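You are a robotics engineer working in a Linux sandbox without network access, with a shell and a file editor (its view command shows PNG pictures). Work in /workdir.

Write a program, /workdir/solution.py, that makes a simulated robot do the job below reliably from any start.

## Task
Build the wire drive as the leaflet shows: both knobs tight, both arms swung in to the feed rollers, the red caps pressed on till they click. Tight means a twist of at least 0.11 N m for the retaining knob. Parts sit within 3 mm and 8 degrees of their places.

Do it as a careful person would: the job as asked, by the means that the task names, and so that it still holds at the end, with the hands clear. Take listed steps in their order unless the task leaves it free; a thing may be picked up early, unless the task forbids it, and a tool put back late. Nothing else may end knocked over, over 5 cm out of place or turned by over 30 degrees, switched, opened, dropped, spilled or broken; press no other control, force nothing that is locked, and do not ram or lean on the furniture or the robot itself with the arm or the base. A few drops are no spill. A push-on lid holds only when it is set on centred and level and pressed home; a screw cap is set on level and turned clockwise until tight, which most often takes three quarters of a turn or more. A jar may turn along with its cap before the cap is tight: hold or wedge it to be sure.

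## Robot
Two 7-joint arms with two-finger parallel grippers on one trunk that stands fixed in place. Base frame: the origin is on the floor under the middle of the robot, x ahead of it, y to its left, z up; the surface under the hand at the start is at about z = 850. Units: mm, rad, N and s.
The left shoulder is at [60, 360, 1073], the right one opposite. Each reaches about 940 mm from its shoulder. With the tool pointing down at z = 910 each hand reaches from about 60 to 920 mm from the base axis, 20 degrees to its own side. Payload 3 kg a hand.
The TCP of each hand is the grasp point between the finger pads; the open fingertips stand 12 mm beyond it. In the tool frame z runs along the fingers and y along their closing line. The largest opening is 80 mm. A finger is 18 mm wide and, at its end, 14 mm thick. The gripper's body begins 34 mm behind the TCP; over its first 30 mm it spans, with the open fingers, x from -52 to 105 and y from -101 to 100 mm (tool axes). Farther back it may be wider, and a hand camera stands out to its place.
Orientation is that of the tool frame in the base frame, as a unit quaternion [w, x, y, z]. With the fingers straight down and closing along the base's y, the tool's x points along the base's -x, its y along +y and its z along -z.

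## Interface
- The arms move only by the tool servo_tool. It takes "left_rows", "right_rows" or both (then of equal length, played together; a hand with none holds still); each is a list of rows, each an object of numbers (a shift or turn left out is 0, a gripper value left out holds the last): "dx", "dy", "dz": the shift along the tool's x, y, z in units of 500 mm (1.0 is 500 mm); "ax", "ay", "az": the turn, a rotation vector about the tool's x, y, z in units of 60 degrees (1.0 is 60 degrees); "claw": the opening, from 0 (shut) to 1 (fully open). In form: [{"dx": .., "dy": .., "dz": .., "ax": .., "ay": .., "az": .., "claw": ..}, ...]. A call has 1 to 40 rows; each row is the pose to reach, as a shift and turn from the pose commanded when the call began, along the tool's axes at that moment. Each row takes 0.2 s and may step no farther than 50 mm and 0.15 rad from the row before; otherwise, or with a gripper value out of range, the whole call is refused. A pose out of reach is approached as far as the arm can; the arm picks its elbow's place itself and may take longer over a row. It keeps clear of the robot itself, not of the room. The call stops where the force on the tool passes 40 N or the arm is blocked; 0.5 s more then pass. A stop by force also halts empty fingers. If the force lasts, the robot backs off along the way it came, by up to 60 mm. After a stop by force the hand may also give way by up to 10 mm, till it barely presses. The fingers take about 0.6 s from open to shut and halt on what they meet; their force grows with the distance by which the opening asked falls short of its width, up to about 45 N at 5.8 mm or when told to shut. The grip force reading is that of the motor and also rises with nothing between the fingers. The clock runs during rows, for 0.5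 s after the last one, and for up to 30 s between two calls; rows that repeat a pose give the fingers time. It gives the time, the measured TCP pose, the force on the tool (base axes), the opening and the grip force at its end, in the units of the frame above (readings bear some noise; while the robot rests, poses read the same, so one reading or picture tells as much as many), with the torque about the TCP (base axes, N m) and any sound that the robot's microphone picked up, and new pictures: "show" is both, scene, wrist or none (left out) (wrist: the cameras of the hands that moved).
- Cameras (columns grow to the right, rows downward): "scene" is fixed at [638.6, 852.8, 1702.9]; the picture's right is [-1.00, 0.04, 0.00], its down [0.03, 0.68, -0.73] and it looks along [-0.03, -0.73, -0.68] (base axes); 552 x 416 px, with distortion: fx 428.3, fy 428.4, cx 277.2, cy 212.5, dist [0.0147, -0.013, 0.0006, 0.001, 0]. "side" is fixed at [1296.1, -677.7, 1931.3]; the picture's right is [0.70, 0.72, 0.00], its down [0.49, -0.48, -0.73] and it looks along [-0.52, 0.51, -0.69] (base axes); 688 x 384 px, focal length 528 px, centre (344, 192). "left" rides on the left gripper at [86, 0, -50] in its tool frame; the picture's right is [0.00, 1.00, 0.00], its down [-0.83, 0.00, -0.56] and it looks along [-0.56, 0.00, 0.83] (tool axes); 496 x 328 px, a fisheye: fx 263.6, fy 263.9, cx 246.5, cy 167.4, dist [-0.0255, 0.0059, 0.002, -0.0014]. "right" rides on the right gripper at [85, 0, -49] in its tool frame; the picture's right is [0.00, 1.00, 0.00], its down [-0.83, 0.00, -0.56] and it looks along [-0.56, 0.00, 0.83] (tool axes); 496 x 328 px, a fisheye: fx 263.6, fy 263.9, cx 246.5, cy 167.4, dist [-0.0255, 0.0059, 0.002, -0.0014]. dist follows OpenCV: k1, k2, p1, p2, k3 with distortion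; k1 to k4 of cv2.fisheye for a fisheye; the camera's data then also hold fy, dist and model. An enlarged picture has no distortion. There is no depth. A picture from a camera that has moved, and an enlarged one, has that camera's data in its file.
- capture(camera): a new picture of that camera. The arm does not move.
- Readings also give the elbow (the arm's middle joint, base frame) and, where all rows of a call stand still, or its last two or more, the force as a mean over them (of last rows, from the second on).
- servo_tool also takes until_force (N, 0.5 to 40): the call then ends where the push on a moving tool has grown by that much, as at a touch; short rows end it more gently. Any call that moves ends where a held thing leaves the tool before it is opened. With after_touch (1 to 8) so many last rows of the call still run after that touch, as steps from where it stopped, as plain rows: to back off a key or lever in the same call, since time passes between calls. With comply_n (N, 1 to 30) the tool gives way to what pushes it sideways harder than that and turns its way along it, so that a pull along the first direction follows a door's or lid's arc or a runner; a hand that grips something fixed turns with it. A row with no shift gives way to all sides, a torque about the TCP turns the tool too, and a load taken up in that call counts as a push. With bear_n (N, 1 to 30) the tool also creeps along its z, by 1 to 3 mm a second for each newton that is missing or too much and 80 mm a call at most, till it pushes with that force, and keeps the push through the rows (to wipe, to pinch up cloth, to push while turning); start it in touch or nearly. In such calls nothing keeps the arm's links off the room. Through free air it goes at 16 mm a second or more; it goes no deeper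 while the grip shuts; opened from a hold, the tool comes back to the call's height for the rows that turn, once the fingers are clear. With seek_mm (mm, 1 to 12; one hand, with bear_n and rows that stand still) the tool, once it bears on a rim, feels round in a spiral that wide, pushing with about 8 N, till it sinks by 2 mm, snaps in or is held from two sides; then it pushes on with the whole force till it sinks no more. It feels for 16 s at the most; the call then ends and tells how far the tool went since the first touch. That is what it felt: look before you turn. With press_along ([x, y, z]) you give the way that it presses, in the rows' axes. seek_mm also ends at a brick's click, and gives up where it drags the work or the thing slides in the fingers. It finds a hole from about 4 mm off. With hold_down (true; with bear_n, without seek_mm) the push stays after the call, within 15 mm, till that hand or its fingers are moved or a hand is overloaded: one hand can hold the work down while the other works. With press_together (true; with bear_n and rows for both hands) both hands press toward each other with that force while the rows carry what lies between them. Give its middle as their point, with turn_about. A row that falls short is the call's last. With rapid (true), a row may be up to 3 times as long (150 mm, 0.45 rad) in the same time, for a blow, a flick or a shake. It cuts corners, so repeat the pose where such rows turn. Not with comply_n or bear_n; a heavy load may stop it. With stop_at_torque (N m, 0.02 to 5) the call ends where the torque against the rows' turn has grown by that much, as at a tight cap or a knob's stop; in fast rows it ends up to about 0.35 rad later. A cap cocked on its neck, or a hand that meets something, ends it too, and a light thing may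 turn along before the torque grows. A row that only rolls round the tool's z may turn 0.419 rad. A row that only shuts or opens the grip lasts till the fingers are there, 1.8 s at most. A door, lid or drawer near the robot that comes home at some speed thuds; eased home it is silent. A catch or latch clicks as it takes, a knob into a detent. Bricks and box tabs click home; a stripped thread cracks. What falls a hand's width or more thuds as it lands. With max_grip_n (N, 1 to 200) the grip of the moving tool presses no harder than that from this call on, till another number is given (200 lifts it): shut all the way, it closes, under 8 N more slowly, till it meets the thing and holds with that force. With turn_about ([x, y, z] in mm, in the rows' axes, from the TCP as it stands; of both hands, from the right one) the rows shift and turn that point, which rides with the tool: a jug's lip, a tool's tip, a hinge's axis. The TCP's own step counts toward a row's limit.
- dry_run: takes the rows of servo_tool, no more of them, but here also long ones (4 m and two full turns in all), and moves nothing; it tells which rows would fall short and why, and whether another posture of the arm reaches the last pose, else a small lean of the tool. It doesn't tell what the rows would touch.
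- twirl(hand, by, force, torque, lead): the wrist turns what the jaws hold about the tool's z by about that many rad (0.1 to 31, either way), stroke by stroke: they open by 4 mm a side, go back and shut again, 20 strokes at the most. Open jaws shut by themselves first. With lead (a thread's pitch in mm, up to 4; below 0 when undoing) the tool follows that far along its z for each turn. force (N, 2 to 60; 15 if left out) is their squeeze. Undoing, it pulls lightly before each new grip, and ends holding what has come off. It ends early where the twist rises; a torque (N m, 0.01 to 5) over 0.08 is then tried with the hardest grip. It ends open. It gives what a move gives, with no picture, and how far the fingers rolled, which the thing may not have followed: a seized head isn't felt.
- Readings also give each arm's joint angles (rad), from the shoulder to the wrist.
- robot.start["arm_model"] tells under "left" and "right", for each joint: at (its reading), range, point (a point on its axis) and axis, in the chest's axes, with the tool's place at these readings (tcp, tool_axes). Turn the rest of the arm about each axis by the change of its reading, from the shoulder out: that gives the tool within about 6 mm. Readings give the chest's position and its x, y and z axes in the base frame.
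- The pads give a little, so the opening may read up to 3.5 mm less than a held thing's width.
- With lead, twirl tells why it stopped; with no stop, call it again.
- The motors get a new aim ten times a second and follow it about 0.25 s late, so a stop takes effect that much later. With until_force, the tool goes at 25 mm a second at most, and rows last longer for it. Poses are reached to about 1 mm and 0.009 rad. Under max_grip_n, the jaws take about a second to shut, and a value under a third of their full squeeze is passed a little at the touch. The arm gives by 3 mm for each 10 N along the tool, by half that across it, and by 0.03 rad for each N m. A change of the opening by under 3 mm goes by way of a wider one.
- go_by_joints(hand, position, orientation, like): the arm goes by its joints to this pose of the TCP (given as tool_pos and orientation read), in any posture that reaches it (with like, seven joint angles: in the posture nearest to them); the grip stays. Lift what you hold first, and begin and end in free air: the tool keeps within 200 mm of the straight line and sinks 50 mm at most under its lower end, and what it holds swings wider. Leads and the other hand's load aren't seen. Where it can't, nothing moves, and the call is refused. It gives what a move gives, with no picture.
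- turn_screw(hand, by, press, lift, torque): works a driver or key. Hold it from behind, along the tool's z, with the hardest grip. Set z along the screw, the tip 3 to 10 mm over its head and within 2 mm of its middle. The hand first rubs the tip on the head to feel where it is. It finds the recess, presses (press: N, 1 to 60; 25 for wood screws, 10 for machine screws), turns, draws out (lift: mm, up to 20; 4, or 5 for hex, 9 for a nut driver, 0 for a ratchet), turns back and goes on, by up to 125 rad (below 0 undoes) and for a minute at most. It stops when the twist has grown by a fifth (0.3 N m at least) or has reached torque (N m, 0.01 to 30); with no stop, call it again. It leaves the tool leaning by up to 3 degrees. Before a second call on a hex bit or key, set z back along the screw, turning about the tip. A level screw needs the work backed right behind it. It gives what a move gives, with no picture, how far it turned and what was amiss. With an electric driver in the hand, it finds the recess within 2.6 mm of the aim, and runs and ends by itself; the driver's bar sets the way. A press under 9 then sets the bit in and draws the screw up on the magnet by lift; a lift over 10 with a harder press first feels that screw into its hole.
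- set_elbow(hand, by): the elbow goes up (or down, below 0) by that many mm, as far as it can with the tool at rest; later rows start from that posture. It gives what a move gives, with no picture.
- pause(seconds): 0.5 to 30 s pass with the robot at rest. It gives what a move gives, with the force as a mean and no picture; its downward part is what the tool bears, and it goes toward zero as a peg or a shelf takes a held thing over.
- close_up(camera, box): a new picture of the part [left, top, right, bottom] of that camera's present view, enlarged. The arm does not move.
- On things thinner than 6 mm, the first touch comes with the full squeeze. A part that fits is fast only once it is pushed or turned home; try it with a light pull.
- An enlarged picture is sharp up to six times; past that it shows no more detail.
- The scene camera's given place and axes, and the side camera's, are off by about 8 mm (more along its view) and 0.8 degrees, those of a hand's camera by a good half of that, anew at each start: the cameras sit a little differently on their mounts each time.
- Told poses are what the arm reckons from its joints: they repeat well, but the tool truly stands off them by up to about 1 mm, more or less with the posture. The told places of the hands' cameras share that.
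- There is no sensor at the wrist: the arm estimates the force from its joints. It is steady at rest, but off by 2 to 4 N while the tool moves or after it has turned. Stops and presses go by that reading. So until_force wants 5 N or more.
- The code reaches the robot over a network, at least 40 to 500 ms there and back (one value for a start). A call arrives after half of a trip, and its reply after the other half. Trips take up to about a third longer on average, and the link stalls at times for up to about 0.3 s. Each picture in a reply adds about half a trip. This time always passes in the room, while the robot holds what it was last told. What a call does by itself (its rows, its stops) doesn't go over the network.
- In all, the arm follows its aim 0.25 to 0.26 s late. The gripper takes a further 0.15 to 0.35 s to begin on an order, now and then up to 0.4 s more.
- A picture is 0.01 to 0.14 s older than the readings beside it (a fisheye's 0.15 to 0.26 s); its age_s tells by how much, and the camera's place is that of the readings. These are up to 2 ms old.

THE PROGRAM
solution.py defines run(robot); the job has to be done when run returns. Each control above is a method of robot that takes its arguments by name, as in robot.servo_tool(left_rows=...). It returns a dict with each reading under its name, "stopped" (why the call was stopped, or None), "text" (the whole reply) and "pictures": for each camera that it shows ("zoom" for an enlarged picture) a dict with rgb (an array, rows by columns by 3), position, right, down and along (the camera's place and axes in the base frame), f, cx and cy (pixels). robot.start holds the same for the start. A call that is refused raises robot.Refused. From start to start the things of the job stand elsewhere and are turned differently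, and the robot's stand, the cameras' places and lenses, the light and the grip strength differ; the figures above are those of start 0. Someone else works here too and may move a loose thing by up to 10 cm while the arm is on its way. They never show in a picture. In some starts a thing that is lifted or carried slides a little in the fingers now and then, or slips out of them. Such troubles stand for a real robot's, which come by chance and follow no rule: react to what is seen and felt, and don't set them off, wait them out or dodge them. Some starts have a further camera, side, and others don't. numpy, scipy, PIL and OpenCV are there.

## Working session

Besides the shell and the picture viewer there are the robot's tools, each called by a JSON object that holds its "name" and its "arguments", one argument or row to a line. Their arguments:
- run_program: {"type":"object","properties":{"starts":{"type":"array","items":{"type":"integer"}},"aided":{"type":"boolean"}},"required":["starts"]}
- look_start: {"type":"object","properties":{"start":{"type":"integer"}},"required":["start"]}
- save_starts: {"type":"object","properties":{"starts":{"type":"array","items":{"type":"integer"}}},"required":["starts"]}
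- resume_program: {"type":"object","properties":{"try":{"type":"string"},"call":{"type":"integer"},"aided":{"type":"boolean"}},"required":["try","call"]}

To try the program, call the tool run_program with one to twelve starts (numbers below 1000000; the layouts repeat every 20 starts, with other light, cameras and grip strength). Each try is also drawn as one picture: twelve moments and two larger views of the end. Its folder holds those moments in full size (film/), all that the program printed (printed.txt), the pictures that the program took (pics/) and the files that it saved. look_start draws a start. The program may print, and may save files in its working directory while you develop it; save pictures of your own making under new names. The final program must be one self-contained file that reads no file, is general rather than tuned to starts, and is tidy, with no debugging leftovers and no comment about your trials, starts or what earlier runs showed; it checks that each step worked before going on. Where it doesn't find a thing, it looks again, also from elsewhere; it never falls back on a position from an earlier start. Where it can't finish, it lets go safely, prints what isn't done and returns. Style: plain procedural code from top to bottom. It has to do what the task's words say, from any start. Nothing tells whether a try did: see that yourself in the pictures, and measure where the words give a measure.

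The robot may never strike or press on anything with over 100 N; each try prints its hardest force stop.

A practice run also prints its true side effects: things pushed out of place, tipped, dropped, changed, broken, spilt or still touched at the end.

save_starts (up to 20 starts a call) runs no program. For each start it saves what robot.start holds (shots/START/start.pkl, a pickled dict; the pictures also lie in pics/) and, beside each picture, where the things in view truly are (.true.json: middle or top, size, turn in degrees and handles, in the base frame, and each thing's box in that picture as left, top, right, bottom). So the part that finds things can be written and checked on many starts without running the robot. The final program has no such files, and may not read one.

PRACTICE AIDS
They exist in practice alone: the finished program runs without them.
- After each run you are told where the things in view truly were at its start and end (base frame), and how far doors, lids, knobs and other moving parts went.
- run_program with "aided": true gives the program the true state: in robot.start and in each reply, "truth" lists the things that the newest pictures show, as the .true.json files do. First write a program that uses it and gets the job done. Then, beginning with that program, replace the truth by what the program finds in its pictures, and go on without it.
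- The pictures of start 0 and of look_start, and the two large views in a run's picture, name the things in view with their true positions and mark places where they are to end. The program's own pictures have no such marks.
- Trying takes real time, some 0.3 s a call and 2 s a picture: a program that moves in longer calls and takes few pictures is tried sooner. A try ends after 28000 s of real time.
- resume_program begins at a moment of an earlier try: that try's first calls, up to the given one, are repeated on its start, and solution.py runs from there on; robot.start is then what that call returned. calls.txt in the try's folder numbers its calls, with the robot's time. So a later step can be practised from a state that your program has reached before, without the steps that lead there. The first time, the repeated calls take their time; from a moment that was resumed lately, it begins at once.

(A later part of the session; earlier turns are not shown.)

```bash
cd /workdir && grep -v "survey:" runs/018_start11/trace.txt | cut -c1-190 | sed -n '6,75p'
```

```text
[ 114   202s] == inlet guide
[ 121   247s]    inspect: [667.6  97.5 863.1] tilt 90 yaw -13 share 0.62 moved 1.7  #31..32
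[ 121   247s]    plan_pick: left lean 0 yaw 77 width 38 open 52 inhand tilt 90 
[ 130   269s]       play 7 -> [673.6  81.1 874.1] aim z 865.1 F [-0.9  1.   2.2] part  | force as was asked; the commanded pose now lies on the row's
[ 130   269s]    take_hold TROUBLE: the fingers met something on their way to the inlet guide pics 33..33
[ 134   278s]    find_housing: [662.3 -82.5 898.7] tilt 0 yaw -0  #34
[ 139   281s]    look_around: arm [  77 -192  -30] t25 m229; middle guide [ 110 -447  -41] t90 m116; gear [ 39 425 -43] t6 m197; roller [  43 -375  -29] t0 m105; roller [-108 -297  -27] t1 m
[ 139   281s]    recover:  cpu 7s #34..35
[ 146   301s]    inspect: [675.5  96.  863.1] tilt 90 yaw -13 share 0.61 moved 3.0  #36..37
[ 146   301s]    plan_pick: left lean 0 yaw -103 width 38 open 52 inhand tilt 90 
[ 154   318s]       play 7 -> [680.8  76.9 873.8] aim z 865.1 F [-0.7 -0.2  2.4] part  | force as was asked; the commanded pose now lies on the row's
[ 154   318s]    take_hold TROUBLE: the fingers met something on their way to the inlet guide pics 38..38
[ 158   326s]    find_housing: [662.6 -82.8 898.8] tilt 0 yaw -0  #39
[ 163   330s]    look_around: arm [  77 -192  -30] t25 m229; middle guide [ 110 -447  -41] t90 m116; gear [ 39 425 -43] t6 m197; roller [  43 -375  -29] t0 m105; roller [-108 -297  -27] t1 m
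[ 163   330s]    recover:  cpu 11s #39..40
[ 170   354s]    inspect: [683.8  93.3 863.1] tilt 90 yaw 167 share 0.75 moved 3.3  #41..42
[ 170   354s]    plan_pick: left lean 24 yaw 77 width 38 open 52 inhand tilt 114 
[ 180   378s]    take_hold: gap 37.3 share 0.64 P [-14.6  -9.   -2.5] axis [0.91 0.   0.41]  #43
[ 182   381s]    measure_held: share 0.90 P [-14.77  -8.75  -2.78] axis [0.91 0.   0.41]  #44
[ 182   381s]    plan_drop: at [ 97. 345. -18.] lean 24 part tilt 90 
[ 186   392s]    measure_held: share 0.85 P [-15.22  -8.48  -2.63] axis [ 0.91 -0.    0.41]  #45
[ 187   396s]       play 6 -> [758.5 261.4 883.1] aim z 882.9 F [-0.8  1.5 -0.3] part [760.58 244.33 879.27] | None
[ 189   400s]    put_down:   #45
[ 194   410s]    inspect: [760.5 244.5 879.1] tilt 90 yaw 36 share 0.67 moved 0.3  #46..47
[ 194   410s]    plan_pick: left lean 36 yaw -54 width 38 open 52 inhand tilt 54 
[ 203   430s]    take_hold: gap 37.3 share 0.67 P [-12.9  -9.   17.4] axis [ 0.81  0.   -0.59]  #48
[ 205   432s]    measure_held: share 0.82 P [-12.86  -8.71  16.08] axis [ 0.81  0.   -0.59]  #49
[ 205   432s]    plan_drop: at [ 84. 348. -13.] lean 51 part tilt 3 
[ 209   444s]    measure_held: share 0.91 P [-12.71  -8.77  16.39] axis [ 0.81  0.   -0.59]  #50
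[ 210   448s]       play 6 -> [745.8 264.3 887.8] aim z 887.0 F [-0.5 -0.8  0.6] part [751.98 256.4  867.64] | None
[ 212   452s]       play -> [756.1 288.1 910.2] aim z 911.4 F [ 0.4 -0.5 -1.5] part  | the arm was blocked; the commanded pose is now the measured 
[ 212   452s]    put_down TROUBLE: the left hand did not get there: stopped in row 5 (left hand): the arm was blocked; the commanded pose is now the measured one pics 50..50
[ 213   453s]       play -> [757.5 292.1 914. ] aim z 935.4 F [ 0.1 -0.7 -0.7] part  | the arm was blocked; the commanded pose is now the measured 
[ 213   453s]    recover TROUBLE: the left hand did not get there: stopped in row 3 (left hand): the arm was blocked; the commanded pose is now the measured one pics 51..50
[ 284   548s]    inspect: [752.  255.6 866.1] tilt 0 yaw 157 share 0.61 moved 0.4  #65..66
[ 284   548s]    plan_pick: left lean 0 yaw 157 width 26 open 40 inhand tilt 0 
[ 292   566s]    take_hold: gap 25.4 share 0.82 P [ 0.  0. 26.] axis [ 0.  0. -1.]  #67
[ 294   568s]    measure_held: share 0.85 P [-0.93 -0.01 25.54] axis [-0.  0. -1.]  #68
[ 298   578s]    measure_held: share 0.81 P [-0.91  0.17 25.6 ] axis [-0.  0. -1.]  #69
[ 300   580s]    measure_held: share 0.80 P [-0.91  0.16 25.61] axis [-0.  0. -1.]  #70
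[ 302   580s]    measure_site: share 0.69 seat [661.85   3.86] [662.75   3.42] [662.82   5.13]  #71..72
[ 306   590s]       play 7 -> [663.1   6.2 925.8] aim z 920.8 F [-1.5  1.1 -0.2] part [663.15   5.25 900.19] | force as was asked; the commanded pose now lies on the row's
[ 309   594s]    on_pin: share 0.74 at [663.15   5.88] height 0.52 yaw -90.3  #73
[ 309   594s] == middle guide
[ 318   614s]    inspect: [ 771.1 -516.7  858.1] tilt 90 yaw 159 share 0.82 moved 1.4  #74..75
[ 318   614s]    plan_pick: right lean 30 yaw 93 width 26 open 40 inhand tilt 60 
[ 328   638s]    take_hold: gap 25.7 share 0.68 P [-16.5   0.   19.5] axis [ 0.87  0.   -0.5 ]  #76
[ 330   640s]    measure_held: share 0.67 P [-17.8    0.13  16.15] axis [ 0.92 -0.01 -0.38]  #77
[ 330   640s]    plan_drop: at [ -50. -369.  -11.] lean 66 part tilt 1 
[ 335   654s]    measure_held: share 0.82 P [-18.2    0.02  18.96] axis [ 0.89 -0.   -0.45]  #78
[ 336   658s]       play 6 -> [ 613.3 -452.   891.4] aim z 890.8 F [0.2 0.9 0.7] part [ 612.21 -442.16  867.06] | None
[ 338   662s]    put_down:   #78
[ 344   675s]    inspect: [ 612.2 -441.3  866.1] tilt 0 yaw 96 share 0.66 moved 1.9  #79..80
[ 344   675s]    plan_pick: right lean 0 yaw 6 width 16 open 30 inhand tilt 0 
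[ 352   693s]    take_hold: gap 15.5 share 0.86 P [ 0.  0. 26.] axis [ 0.  0. -1.]  #81
[ 354   696s]    measure_held: share 0.82 P [-0.82  0.03 25.62] axis [-0. -0. -1.]  #82
[ 358   704s]    measure_held: share 0.81 P [-0.82  0.09 25.71] axis [-0. -0. -1.]  #83
[ 360   706s]    measure_held: share 0.79 P [-0.79  0.14 25.7 ] axis [-0. -0. -1.]  #84
[ 362   706s]    measure_site: share 0.57 seat [662.82 -82.87] [661.85 -83.69] [661.91 -83.73]  #85..86
[ 366   716s]       play 7 -> [661.4 -84.1 925.9] aim z 920.9 F [ 0.6 -1.2  0.5] part [662.25 -84.02 900.21] | force as was asked; the commanded pose now lies on the row's
[ 369   720s]    on_pin: share 0.89 at [661.89 -83.96] height 0.28 yaw 89.4  #87
[ 369   720s] == pinion
[ 377   734s]    inspect: None  #88..89
[ 451   839s]    inspect: [542.5  97.8 850.1] tilt 0 yaw 11 share 0.67 moved 1.2  #104..105
[ 451   839s]    plan_pick: right lean 0 yaw 21 width 20 open 34 inhand tilt 0 
[ 460   859s]    take_hold: gap 18.5 share 0.61 P [ 0.   0.  25.7] axis [-0. -0. -1.]  #106
[ 462   862s]    measure_held: share 0.64 P [-0.17 -0.01 26.61] axis [-0.  0. -1.]  #107
[ 466   869s]    measure_held: share 0.60 P [-0.24  0.03 26.66] axis [-0.  0. -1.]  #108
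[ 468   872s]    measure_held: share 0.61 P [-0.25  0.03 26.67] axis [-0.  0. -1.]  #109
[ 470   872s]    measure_site: share 0.65 seat [626.01 -83.7 ] [625.59 -83.81] [626.06 -83.83]  #110..111
```

```bash
cd /workdir && ls runs/018_start11/film | head -20; sed -n '205,216p' runs/018_start11/calls.txt; grep -h "TROUBLE\|HEARD\|: None\|HOUSING" runs/018_start{1,2,3,6,11,12}/trace.txt | grep -v snap | cut -c1-200; cat start0/pics/000_scene.json | head -c 700; ls shots/11 shots/11/pics
```

```text
00_0s.png
01_60s.png
02_118s.png
03_165s.png
04_300s.png
05_476s.png
06_723s.png
07_940s.png
08_1161s.png
09_1366s.png
10_1752s.png
11_2086s.png
205 432.6 s close_up
206 436.0 s servo_tool
207 441.4 s servo_tool
208 443.6 s servo_tool
209 444.1 s close_up
210 447.7 s servo_tool
211 449.7 s servo_tool
212 451.7 s servo_tool
213 453.2 s servo_tool
214 455.4 s servo_tool
215 459.2 s servo_tool
216 461.9 s servo_tool
[ 645  1057s]    take_hold TROUBLE: the knob is no longer where it was pics 159..159
[ 130   269s]    take_hold TROUBLE: the fingers met something on their way to the inlet guide pics 33..33
[ 154   318s]    take_hold TROUBLE: the fingers met something on their way to the inlet guide pics 38..38
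[ 212   452s]    put_down TROUBLE: the left hand did not get there: stopped in row 5 (left hand): the arm was blocked; the commanded pose is now the measured one pics 50..50
[ 213   453s]    recover TROUBLE: the left hand did not get there: stopped in row 3 (left hand): the arm was blocked; the commanded pose is now the measured one pics 51..50
[ 377   734s]    inspect: None  #88..89
[ 497   929s]    put_on TROUBLE: the right hand did not get there: stopped in row 7 (right hand): the held thing left the tool; the commanded pose is now the measured one pics 117..116
[ 547  1212s]    take_hold TROUBLE: the arm is no longer where it was pics 140..140
{"position": [638.6, 852.8, 1702.9], "right": [-0.9992, 0.0394, 0.0], "down": [0.0269, 0.6817, -0.7311], "along": [-0.0288, -0.7306, -0.6822], "f": 428.3, "cx": 277.2, "cy": 212.5, "fy": 428.4, "dist": [0.0147, -0.013, 0.0006, 0.001, 0], "model": "radial", "age_s": 0.034}shots/11:
pics
start.pkl

shots/11/pics:
000_left.json
000_left.png
000_left.true.json
000_right.json
000_right.png
000_right.true.json
000_scene.json
000_scene.png
000_scene.true.json
000_side.json
000_side.png
000_side.true.json
```

View /workdir/runs/018_start11/film.png

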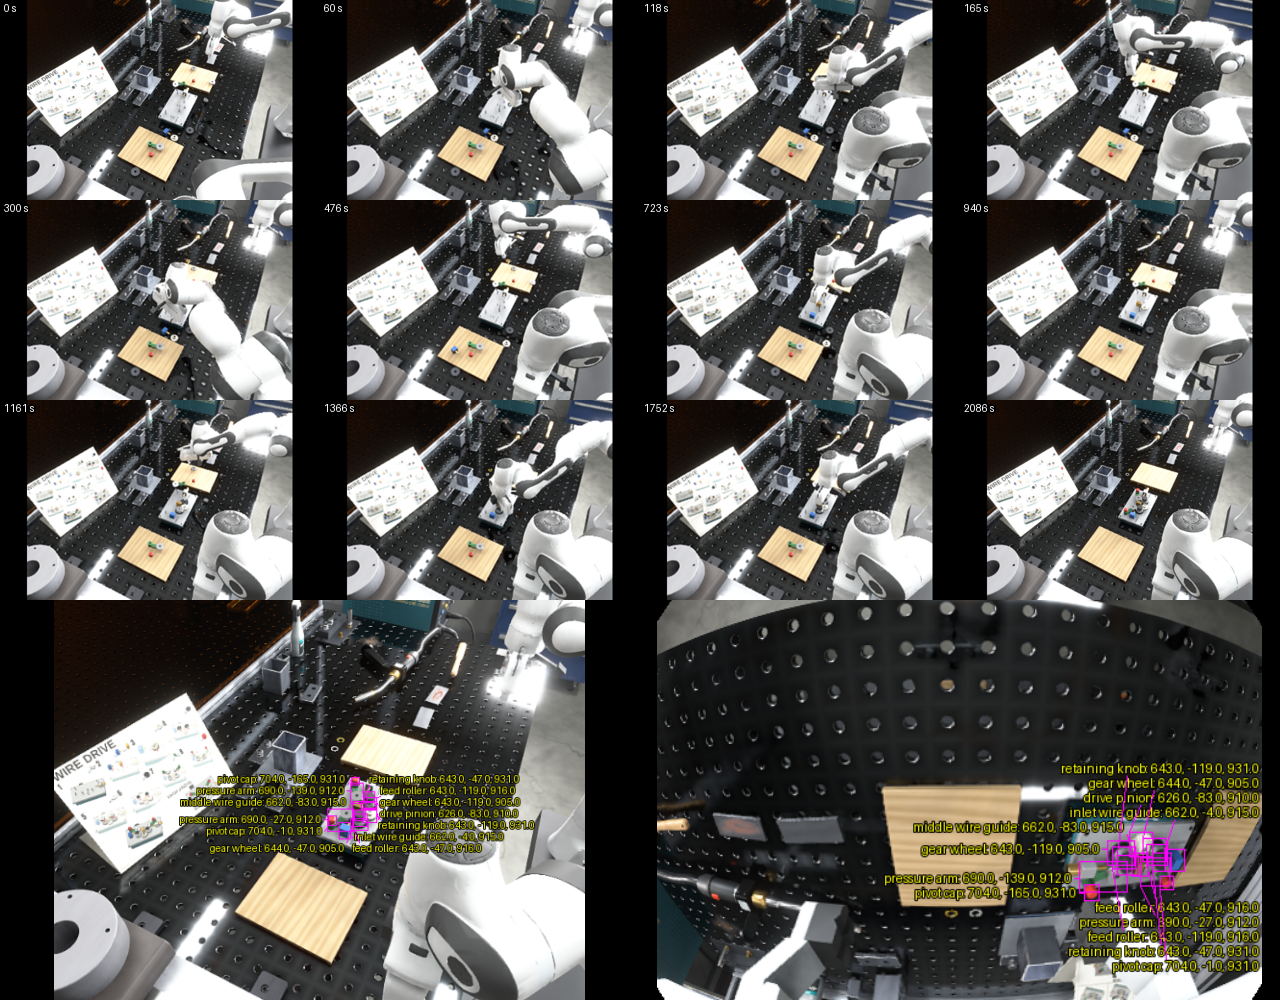

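```bash
cd /workdir; wc -l src/*; cat src/00_head* src/10_math* src/20_shapes* src/30_things*
```

```text
   15 src/00_head.py
   78 src/10_math.py
  142 src/20_shapes.py
  161 src/30_things.py
  163 src/40_fit.py
   65 src/45_scan.py
  201 src/50_robot.py
  103 src/55_room.py
  105 src/60_calibrate.py
  305 src/65_find.py
  157 src/70_plan.py
  117 src/75_handle.py
  156 src/80_install.py
   88 src/90_run.py
 1856 total
"""Builds the wire drive of the leaflet.

The hand cameras are calibrated on the housing. Each part is then found by its edges, picked up, turned the right
way up if need be, measured in the fingers, put on its pins and checked. Lengths are in mm, angles in degrees.
"""
import contextlib
import itertools

import cv2
import numpy as np
from scipy import ndimage
from scipy.optimize import least_squares
from scipy.spatial.transform import Rotation


# ---------------------------------------------------------------- poses

def rot(vector):
    return cv2.Rodrigues(np.asarray(vector, float))[0]


def rotvec(matrix):
    return Rotation.from_matrix(matrix).as_rotvec()


def rx(degrees):
    return rot([np.radians(degrees), 0, 0])


def ry(degrees):
    return rot([0, np.radians(degrees), 0])


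def rz(degrees):
    return rot([0, 0, np.radians(degrees)])


def unit(v):
    v = np.asarray(v, float)
    return v / np.maximum(np.linalg.norm(v, axis=-1, keepdims=True), 1e-9)


def norm(v):
    return float(np.linalg.norm(v))


def frame(place=(0, 0, 0), axes=None):
    """A pose as a 4 x 4 matrix."""
    T = np.eye(4)
    T[:3, 3] = place
    if axes is not None:
        T[:3, :3] = axes
    return T


def inv(T):
    return frame(-T[:3, :3].T @ T[:3, 3], T[:3, :3].T)


def apply(T, points):
    return np.asarray(points, float) @ T[:3, :3].T + T[:3, 3]


def shifted(T, by):
    return frame(by) @ T


def turned(T, axes, about=None):
    """The pose T turned by a rotation of the outer frame about a point (its own origin if none)."""
    about = T[:3, 3] if about is None else np.asarray(about, float)
    return frame(about - axes @ about, axes) @ T


def angle(a, b):
    return float(np.degrees(np.arccos(np.clip(unit(a) @ unit(b), -1, 1))))


def heading(v):
    return float(np.degrees(np.arctan2(v[1], v[0])))


def wrap(degrees, period=360.0):
    return (degrees + period / 2) % period - period / 2


def swing(a, b):
    """The least rotation that takes direction a to direction b."""
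    axis = np.cross(a, b)
    if norm(axis) < 1e-9:
        axis = np.cross(a, [0.6, 0.8, 0.01])
    return rot(unit(axis) * np.radians(angle(a, b)))


# ---------------------------------------------------------------- shapes
# A shape is a list of solids (for hiding and for clearance) and a table of edge samples with the columns
# point, tangent, the normals of the two faces that meet there, length, and its sort.

SHARP, OUTLINE_ONLY, BUSY, PLAIN = 0, 1, 12, 13


def edge_rows(a, b, n1, n2, step, sort=SHARP):
    a, b = np.asarray(a, float), np.asarray(b, float)
    n = max(1, round(norm(b - a) / step))
    return [np.r_[a + (b - a) * (i + 0.5) / n, unit(b - a), n1, n2, norm(b - a) / n, sort] for i in range(n)]


def placed(rows, T):
    rows = np.array(rows)
    rows[:, :3] = apply(T, rows[:, :3])
    for i in (3, 6, 9):
        rows[:, i:i + 3] = rows[:, i:i + 3] @ T[:3, :3].T
    return rows


def lathe(profile, T=np.eye(4), step=1.5, hidden=()):
    """Edges of a body of revolution; its (radius, z) profile runs outward below and inward on top."""
    profile = np.array(profile, float)
    way = unit(np.diff(profile, axis=0))
    normals = np.c_[way[:, 1], -way[:, 0]]
    rows = []
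    for i in range(1, len(profile) - 1):
        r, z = profile[i]
        n = max(12, round(2 * np.pi * r / step))
        for a in np.arange(n) * 2 * np.pi / n if i not in hidden else []:
            c, s = np.cos(a), np.sin(a)
            faces = [(q * c, q * s, w) for q, w in normals[i - 1:i + 1]]
            rows.append(np.r_[r * c, r * s, z, -s, c, 0, faces[0], faces[1], 2 * np.pi * r / n, SHARP])
    for (r0, z0), (r1, z1), (q, w) in zip(profile, profile[1:], normals):
        if q > 0.5 and z1 - z0 > 1.9:
            for a in np.arange(48) * np.pi / 24:
                c, s = np.cos(a), np.sin(a)
                faces = [(q * np.cos(a + d), q * np.sin(a + d), w) for d in (-np.pi / 48, np.pi / 48)]
                rows += edge_rows([r0 * c, r0 * s, z0], [r1 * c, r1 * s, z1], *faces, 1.5 * step, OUTLINE_ONLY)
    return placed(rows, T)


def prism(outline, z0, z1, step=1.5, posts=None):
    """Edges of an upright prism on an anticlockwise outline; posts picks the corners with upright edges."""
    outline = np.array(outline, float)
    way = unit(np.roll(outline, -1, 0) - outline)
    normals = np.c_[way[:, 1], -way[:, 0], np.zeros(len(way))]
    rows = []
    for i, (a, b) in enumerate(zip(outline, np.roll(outline, -1, 0))):
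        rows += edge_rows([*a, z1], [*b, z1], normals[i], [0, 0, 1], step)
        rows += edge_rows([*a, z0], [*b, z0], normals[i], [0, 0, -1], step)
        if posts is None or posts(i):
            rows += edge_rows([*a, z0], [*a, z1], normals[i - 1], normals[i], step if posts is None else 3 * step)
    return np.array(rows)


def block(lo, hi, step=1.5):
    return prism([(lo[0], lo[1]), (hi[0], lo[1]), (hi[0], hi[1]), (lo[0], hi[1])], lo[2], hi[2], step)


def seam(x, y, z):
    """A level line round a block of these half widths."""
    corners = [(-x, -y, z), (x, -y, z), (x, y, z), (-x, y, z)]
    normals = [(0, -1, 0), (1, 0, 0), (0, 1, 0), (-1, 0, 0)]
    return np.array([r for i, n in enumerate(normals) for r in edge_rows(corners[i], corners[(i + 1) % 4], n, n, 1.5)])


def ring(radius, centre, normal):
    """A circle on a face: the mouth of a hole or a mark."""
    rows = lathe([(radius + 1, 0), (radius, 0), (radius - 1, 0)], frame(centre, swing([0, 0, 1], normal)), 1.2)
    return rows


def teeth(count, root, tip, z0, z1, root_half, tip_half):
    outline = []
    for k in range(count):
        for r, y in ((root, -root_half), (tip, -tip_half), (tip, tip_half), (root, root_half)):
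            outline.append((rz(360 * k / count) @ [r, y, 0])[:2])
    return prism(outline, z0, z1, 2.0, lambda i: i % 4 in (1, 2))


def fringe(radius, height):
    """How a toothed wheel looks, however it is turned: busy round the rim, plain on the faces."""
    rows, length = [], radius * np.pi / 12
    for way, along, up in (rz(a).T for a in range(0, 360, 10)):
        rows.append(np.r_[radius * way + up * height / 2, along, way, way, length, BUSY])
        for level, normal in (0 * up, -up), (height * up, up):
            rows.append(np.r_[radius * way + level, along, normal, normal, length, BUSY])
            rows.append(np.r_[(radius - 5) * way + level, along, normal, normal, length, PLAIN])
    return np.array(rows)


def cylinder(radius, z0, z1, T=np.eye(4)):
    return True, inv(T @ frame([0, 0, (z0 + z1) / 2])), np.array([radius, radius, (z1 - z0) / 2])


def box(lo, hi, T=np.eye(4)):
    return False, inv(T @ frame(np.add(lo, hi) / 2)), np.subtract(hi, lo) / 2.0


def moved(solids, T):
    back = inv(T)
    return [(is_round, into @ back, half) for is_round, into, half in solids]


def distance(solids, points):
    """Distance of each point from the nearest solid, below 0 inside it."""
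    best = np.full(len(points), 1e3)
    for is_round, into, half in solids:
        p = np.abs(apply(into, points))
        d = np.c_[np.hypot(p[:, 0], p[:, 1]) - half[0], p[:, 2] - half[2]] if is_round else p - half
        best = np.minimum(best, np.linalg.norm(np.maximum(d, 0), axis=1) + np.minimum(d.max(1), 0))
    return best


def lowest(solids, T):
    """The height of the lowest point of solids at a pose, or at each of several."""
    levels = []
    for is_round, into, half in solids:
        row = (T @ inv(into))[..., 2, :]
        wide = np.hypot(row[..., 0], row[..., 1]) * half[0] if is_round else np.abs(row[..., :2]) @ half[:2]
        levels.append(row[..., 3] - np.abs(row[..., 2]) * half[2] - wide)
    return np.min(levels, axis=0)


def hidden_by(solids, points, eye, shrink):
    """Which points have a solid, made smaller by shrink, between them and the eye."""
    hidden = np.zeros(len(points), bool)
    for is_round, into, half in solids:
        p, half = apply(into, points), half - shrink
        d = apply(into, eye) - p
        d[np.abs(d) < 1e-9] = 1e-9
        near, far = -p / d - half / np.abs(d), -p / d + half / np.abs(d)
        if is_round:
            a, b = d[:, 0] ** 2 + d[:, 1] ** 2, p[:, 0] * d[:, 0] + p[:, 1] * d[:, 1]
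            reach = np.sqrt(np.maximum(b * b - a * (p[:, 0] ** 2 + p[:, 1] ** 2 - half[0] ** 2), 0))
            near[:, :2], far[:, :2] = ((-b - reach) / a)[:, None], ((-b + reach) / a)[:, None]
        hidden |= np.maximum(near.max(1), 0) < np.minimum(far.min(1), 1)
    return hidden


# ---------------------------------------------------------------- the things of the job
# A part's frame has its origin in the middle of its foot, z up. The housing's has it in the middle of the plate's top.

def make_shape(edges, solids, rough=None, pattern=None, two_faced=False, **more):
    """edges are for the last fit, rough ones for the first, and the pattern is what a search looks for."""
    return dict(edges=np.vstack(edges), rough=np.vstack(rough or edges), pattern=np.vstack(pattern or rough or edges),
                solids=solids, two_faced=two_faced, **more)


def hold(width, z0, z1, aim, broad=0.0, T=np.eye(4)):
    """A place for the pads: they close along y of T, that far apart, on a patch from z0 to z1, aimed at a height."""
    patch = [[x, 0, z] for x in np.linspace(-broad, broad, 9 if broad else 1) for z in np.arange(z0 + 0.25, z1, 0.5)]
    return dict(T=T, width=width, aim=aim, patch=np.array(patch), height=z1 - z0, spins=range(0, 360, 180 if broad else 10))


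def rest(lie, step=360, span=360, leans=False):
    """A way to lie on a level face, with the turns about the upright that a search has to try."""
    return dict(axes=[rz(yaw) @ lie for yaw in range(0, span, step)], leans=leans)


def stud(x, y, radius, height, bevel):
    return lathe([(radius + 1, 0), (radius, 0), (radius, height - bevel), (radius - bevel, height), (0, height)],
                 frame([x, y, 0]), 1.0, hidden=(1,))


def drum(radius, z0, z1, T=np.eye(4)):
    return lathe([(0, z0), (radius, z0), (radius, z1), (0, z1)], T, 2.0)


def make_housing():
    edges = [block([-69.5, -119.5, -7.3], [69.5, 119.5, -0.7], 12.0), block([-11.8, -111.8, 0], [11.8, -86.2, 26.8], 6.0)]
    rough = [block([-70, -120, -8], [70, 120, 0], 6.0), block([-12, -112, 0], [12, -86, 27], 4.0)]
    solids = [box([-70, -120, -8], [70, 120, 0]), box([-62, -112, -50], [62, 112, -8]), box([-12, -112, 0], [12, -86, 27]),
              cylinder(17, 60, 96, frame([0, 50, -28], ry(90)))]
    for x, y in itertools.product((-60, 60), (-110, 110)):
        edges.append(lathe([(5, 0), (4.2, 0), (4.2, 0.5), (0, 0.5)], frame([x, y, 0]), 0.8))
        rough.append(ring(4.2, [x, y, 0], [0, 0, 1]))
    for pin in [(-35.9, 0, 5, 18, 1.2), (42, 82, 4, 31, 1.2), (42, -82, 4, 31, 1.2),
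                *((x, y, 2.5, 12, 0.9) for x in (-7, 7) for y in (0, 88))]:
        edges.append(stud(*pin))
        solids.append(cylinder(pin[2], 0, pin[3], frame([pin[0], pin[1], 0])))
    for y in (-36, 36):
        T = frame([-19, y, 0])
        edges.append(lathe([(6, 0), (5, 0), (5, 20.6), (4, 21.6), (3.95, 29.5), (3, 30.5), (0, 30.5)], T, 1.0, hidden=(1,)))
        solids += [cylinder(5, 0, 21, T), cylinder(4, 21, 30.5, T)]
    wire = frame([0, 0, 16], rx(-90))
    edges += [lathe([(0, -86), (4, -86), (4, -63), (2, -61), (0, -61)], wire, hidden=(1,)),
              lathe([(0, -134), (10, -134), (10, -112), (0, -112)], wire, hidden=(1, 2))]
    rough += edges[-2:]
    solids += [cylinder(4, -86, -61, wire), cylinder(10, -134, -112, wire)]
    return make_shape(edges, solids, rough)


def make_guide(x, tube):
    edges = [block([-x + 0.15, -12.85, 0.1], [x - 0.15, 12.85, 29.9]), seam(x, 13, 12.9), ring(1.6, [-x, 0, 16], [-1, 0, 0]),
             *(ring(2.9, [0, y, 0], [0, 0, -1]) for y in (-7, 7))]
    solids = [box([-x, -13, 0], [x, 13, 30])]
    holds = [hold(26, 0, 30, 19, 6)]
    if tube:
        holds.append(hold(38, 11, 21, 16, 4, frame([9, 0, 0], rz(90))))
        wire = frame([0, 0, 16], ry(90))
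        edges.append(lathe([(5, x), (4, x), (4, 26), (2, 28), (0, 28)], wire))
        solids.append(cylinder(4, x, 27, wire))
    else:
        holds.append(hold(16, 0, 30, 19, 6, frame(axes=rz(90))))
        edges.append(ring(1.6, [x, 0, 16], [1, 0, 0]))
    holds.append(hold(30, -13, 13, 0, 6, frame([0, 0, 15], rx(90))))
    period = 360 if tube else 180
    rests = [rest(lie, 10, period, True) for lie in (rx(0), rx(90), ry(-90))] + [rest(ry(54), 15)] * tube
    return make_shape(edges, solids, holds=holds, rests=rests, tips=14, middle=[0, 0, 15], period=period,
                      flips=[rx(180)], colour='blue' if tube else 'brass')


def make_pinion():
    more = [lathe([(11, 10), (10, 10), (9.9, 19.9), (0, 20)], hidden=(1,)), ring(5.3, [0, 0, 20], [0, 0, 1]), ring(5.25, [0, 0, 0], [0, 0, -1])]
    return make_shape([teeth(25, 17.25, 20.2, 0, 10, 1.36, 0.64)] + more, [cylinder(18.4, 0, 10), cylinder(10, 10, 20)],
                      more, [fringe(18.6, 10)] + more, holds=[hold(20, 10, 20, 15), hold(37, 0, 10, 5)], tips=11.2,
                      rests=[rest(rx(0), leans=True), rest(rx(180), leans=True), rest(rx(90), 20), rest(rx(130), 30)],
                      middle=[0, 0, 5], period=360 / 25, flips=[rx(180)], colour='grey')


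def make_gear():
    more = [ring(5.23, [0, 0, 10], [0, 0, 1]), ring(5.23, [0, 0, 0], [0, 0, -1])]
    return make_shape([teeth(28, 19.35, 22.2, 0, 10, 1.35, 0.63)] + more, [cylinder(20.5, 0, 10)],
                      more, [fringe(20.7, 10)] + more, holds=[hold(41, 0, 10, 5)], tips=1.8,
                      rests=[rest(rx(0), leans=True), rest(rx(90), 15, 180)], middle=[0, 0, 5], period=360 / 28, flips=[], colour='grey',
                      two_faced=True)


def wheel(z, T=np.eye(4)):
    return lathe([(0, z), (17.9, z), (18.5, z + 0.6), (18.5, z + 5), (17.5, z + 6), (18.5, z + 7), (18.5, z + 11.4),
                  (17.9, z + 12), (0, z + 12)], T, hidden=(4,))


def make_roller():
    more = [ring(5.25, [0, 0, 12], [0, 0, 1]), ring(5.25, [0, 0, 0], [0, 0, -1])]
    return make_shape([wheel(0)] + more, [cylinder(18.4, 0, 12)], [drum(18.4, 0.2, 11.8)] + more, holds=[hold(37, 0, 12, 6)], tips=2.2,
                      rests=[rest(rx(0), leans=True), rest(rx(90), 15, 180)], middle=[0, 0, 6], period=0, flips=[], colour='grey',
                      two_faced=True)


def make_knob():
    edges = lathe([(4.35, 8), (4.35, 0.6), (4.95, 0), (8.4, 0), (9, 0.6), (9, 5), (13.5, 5), (14, 5.5), (14, 10.5), (13.5, 11),
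                   (14, 11.5), (14, 17.5), (13.5, 18), (0, 18)], step=1.2, hidden=(9,))
    rough = lathe([(4.6, 8), (4.6, 0), (8.8, 0), (8.8, 5), (13.9, 5), (13.9, 11), (13.9, 18), (0, 18)])
    return make_shape([edges], [cylinder(8.9, 0, 5), cylinder(13.9, 5, 18)], [rough], holds=[hold(28, 5, 18, 11.5)], tips=9.5,
                      rests=[rest(rx(0), leans=True), rest(rx(180), leans=True), rest(rx(90), 20), rest(rx(45), 30)],
                      middle=[0, 0, 11.5], period=0, flips=[rx(180)], colour='grey')


def make_arm():
    end = frame([ARM_LENGTH, 0, 0])
    more = [lathe([(4.25, 8), (4.25, 0), (10.9, 0), (10.9, 22), (4.25, 22), (4.25, 8)]), block([0, -8.9, 0.1], [ARM_LENGTH, 8.9, 8.4]),
            lathe([(6, 22), (5, 22), (5, 23.4), (0, 23.4)], end)]
    solids = [cylinder(11, 0, 22), box([0, -9, 0], [ARM_LENGTH, 9, 8.5]), cylinder(18.4, 10, 22, end), cylinder(9, 0, 10, end),
              cylinder(5, 22, 23.5, end)]
    return make_shape([wheel(10, end)] + more, solids, [drum(18.4, 10, 22, end)] + more, holds=[hold(22, 0, 22, 12)], tips=10,
                      rests=[rest(rx(0), 6, leans=True)] + [rest(rx(roll), 8) for roll in (90, 180, -90)],
                      middle=[32, 0, 12], period=360, flips=[], colour='green')


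def make_cap():
    edges = lathe([(4.2, 8), (4.2, 0), (9.9, 0), (10, 8.3), (10, 14), (8, 16), (0, 16)], step=1.2)
    return make_shape([edges], [cylinder(9.9, 0, 14.4), cylinder(8.4, 14, 16)], holds=[hold(20, 0, 14, 8)], tips=3,
                      rests=[rest(rx(0), leans=True), rest(rx(180), leans=True), rest(rx(90), 20)],
                      middle=[0, 0, 8], period=0, flips=[rx(180)], colour='red')


ARM_LENGTH = 51.45
PLATE_HEIGHT = 50.0
PLATE_SIZE = np.array([140.0, 240.0])
BOARD_SIZE = np.array([200.0, 260.0, 16.0])
HOUSING = make_housing()
BOARD = make_shape([block([-99.5, -129.5, 0], [99.5, 129.5, 15.5], 6.0)], [box([-100, -130, 0], [100, 130, 16])])
SHAPES = {'inlet guide': make_guide(10, True), 'middle guide': make_guide(8, False), 'pinion': make_pinion(),
          'gear': make_gear(), 'roller': make_roller(), 'knob': make_knob(), 'arm': make_arm(), 'cap': make_cap()}


def make_site(name, kind, place, top, yaw=0.0):
    """Where a part goes, in the housing's frame, with the height of its pin's top and the edges seen round that pin."""
    edges, foot = HOUSING['edges'], frame([*place[:2], 0])
    marks = [edges[(np.linalg.norm(edges[:, :2] - place[:2], axis=1) < 11) & (edges[:, 2] > 0)]]
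    solids = list(HOUSING['solids'])
    if kind == 'knob':
        marks.append(wheel(10, foot))
        solids.append(cylinder(18.4, 0, 22, foot))
    if kind == 'cap':
        marks.append(lathe([(12, 9), (10.9, 9), (10.9, 22), (0, 22)], foot, 1.0, hidden=(1,)))
        solids.append(cylinder(10.9, 0, 22, foot))
    return dict(name=name, kind=kind, pin=tuple(place[:2]), seat=frame(place, rz(yaw)), rise=top - place[2],
                marks=make_shape(marks, solids, period=0))


ENDS = ('first', 1), ('second', -1)
SITES = [make_site('inlet guide', 'inlet guide', [0, 88, 0], 12, -90), make_site('middle guide', 'middle guide', [0, 0, 0], 12, -90),
         make_site('pinion', 'pinion', [-35.9, 0, 0], 18),
         *(make_site(f'{name} {kind}', kind, [-19, 36 * end, z], 30.5) for kind, z in (('gear', 0), ('roller', 10), ('knob', 22)) for name, end in ENDS),
         *(make_site(f'{name} arm', 'arm', [42, 82 * end, 0], 31, heading([-23, -46 * end])) for name, end in ENDS),
         *(make_site(f'{name} cap', 'cap', [42, 82 * end, 23], 31) for name, end in ENDS)]
```

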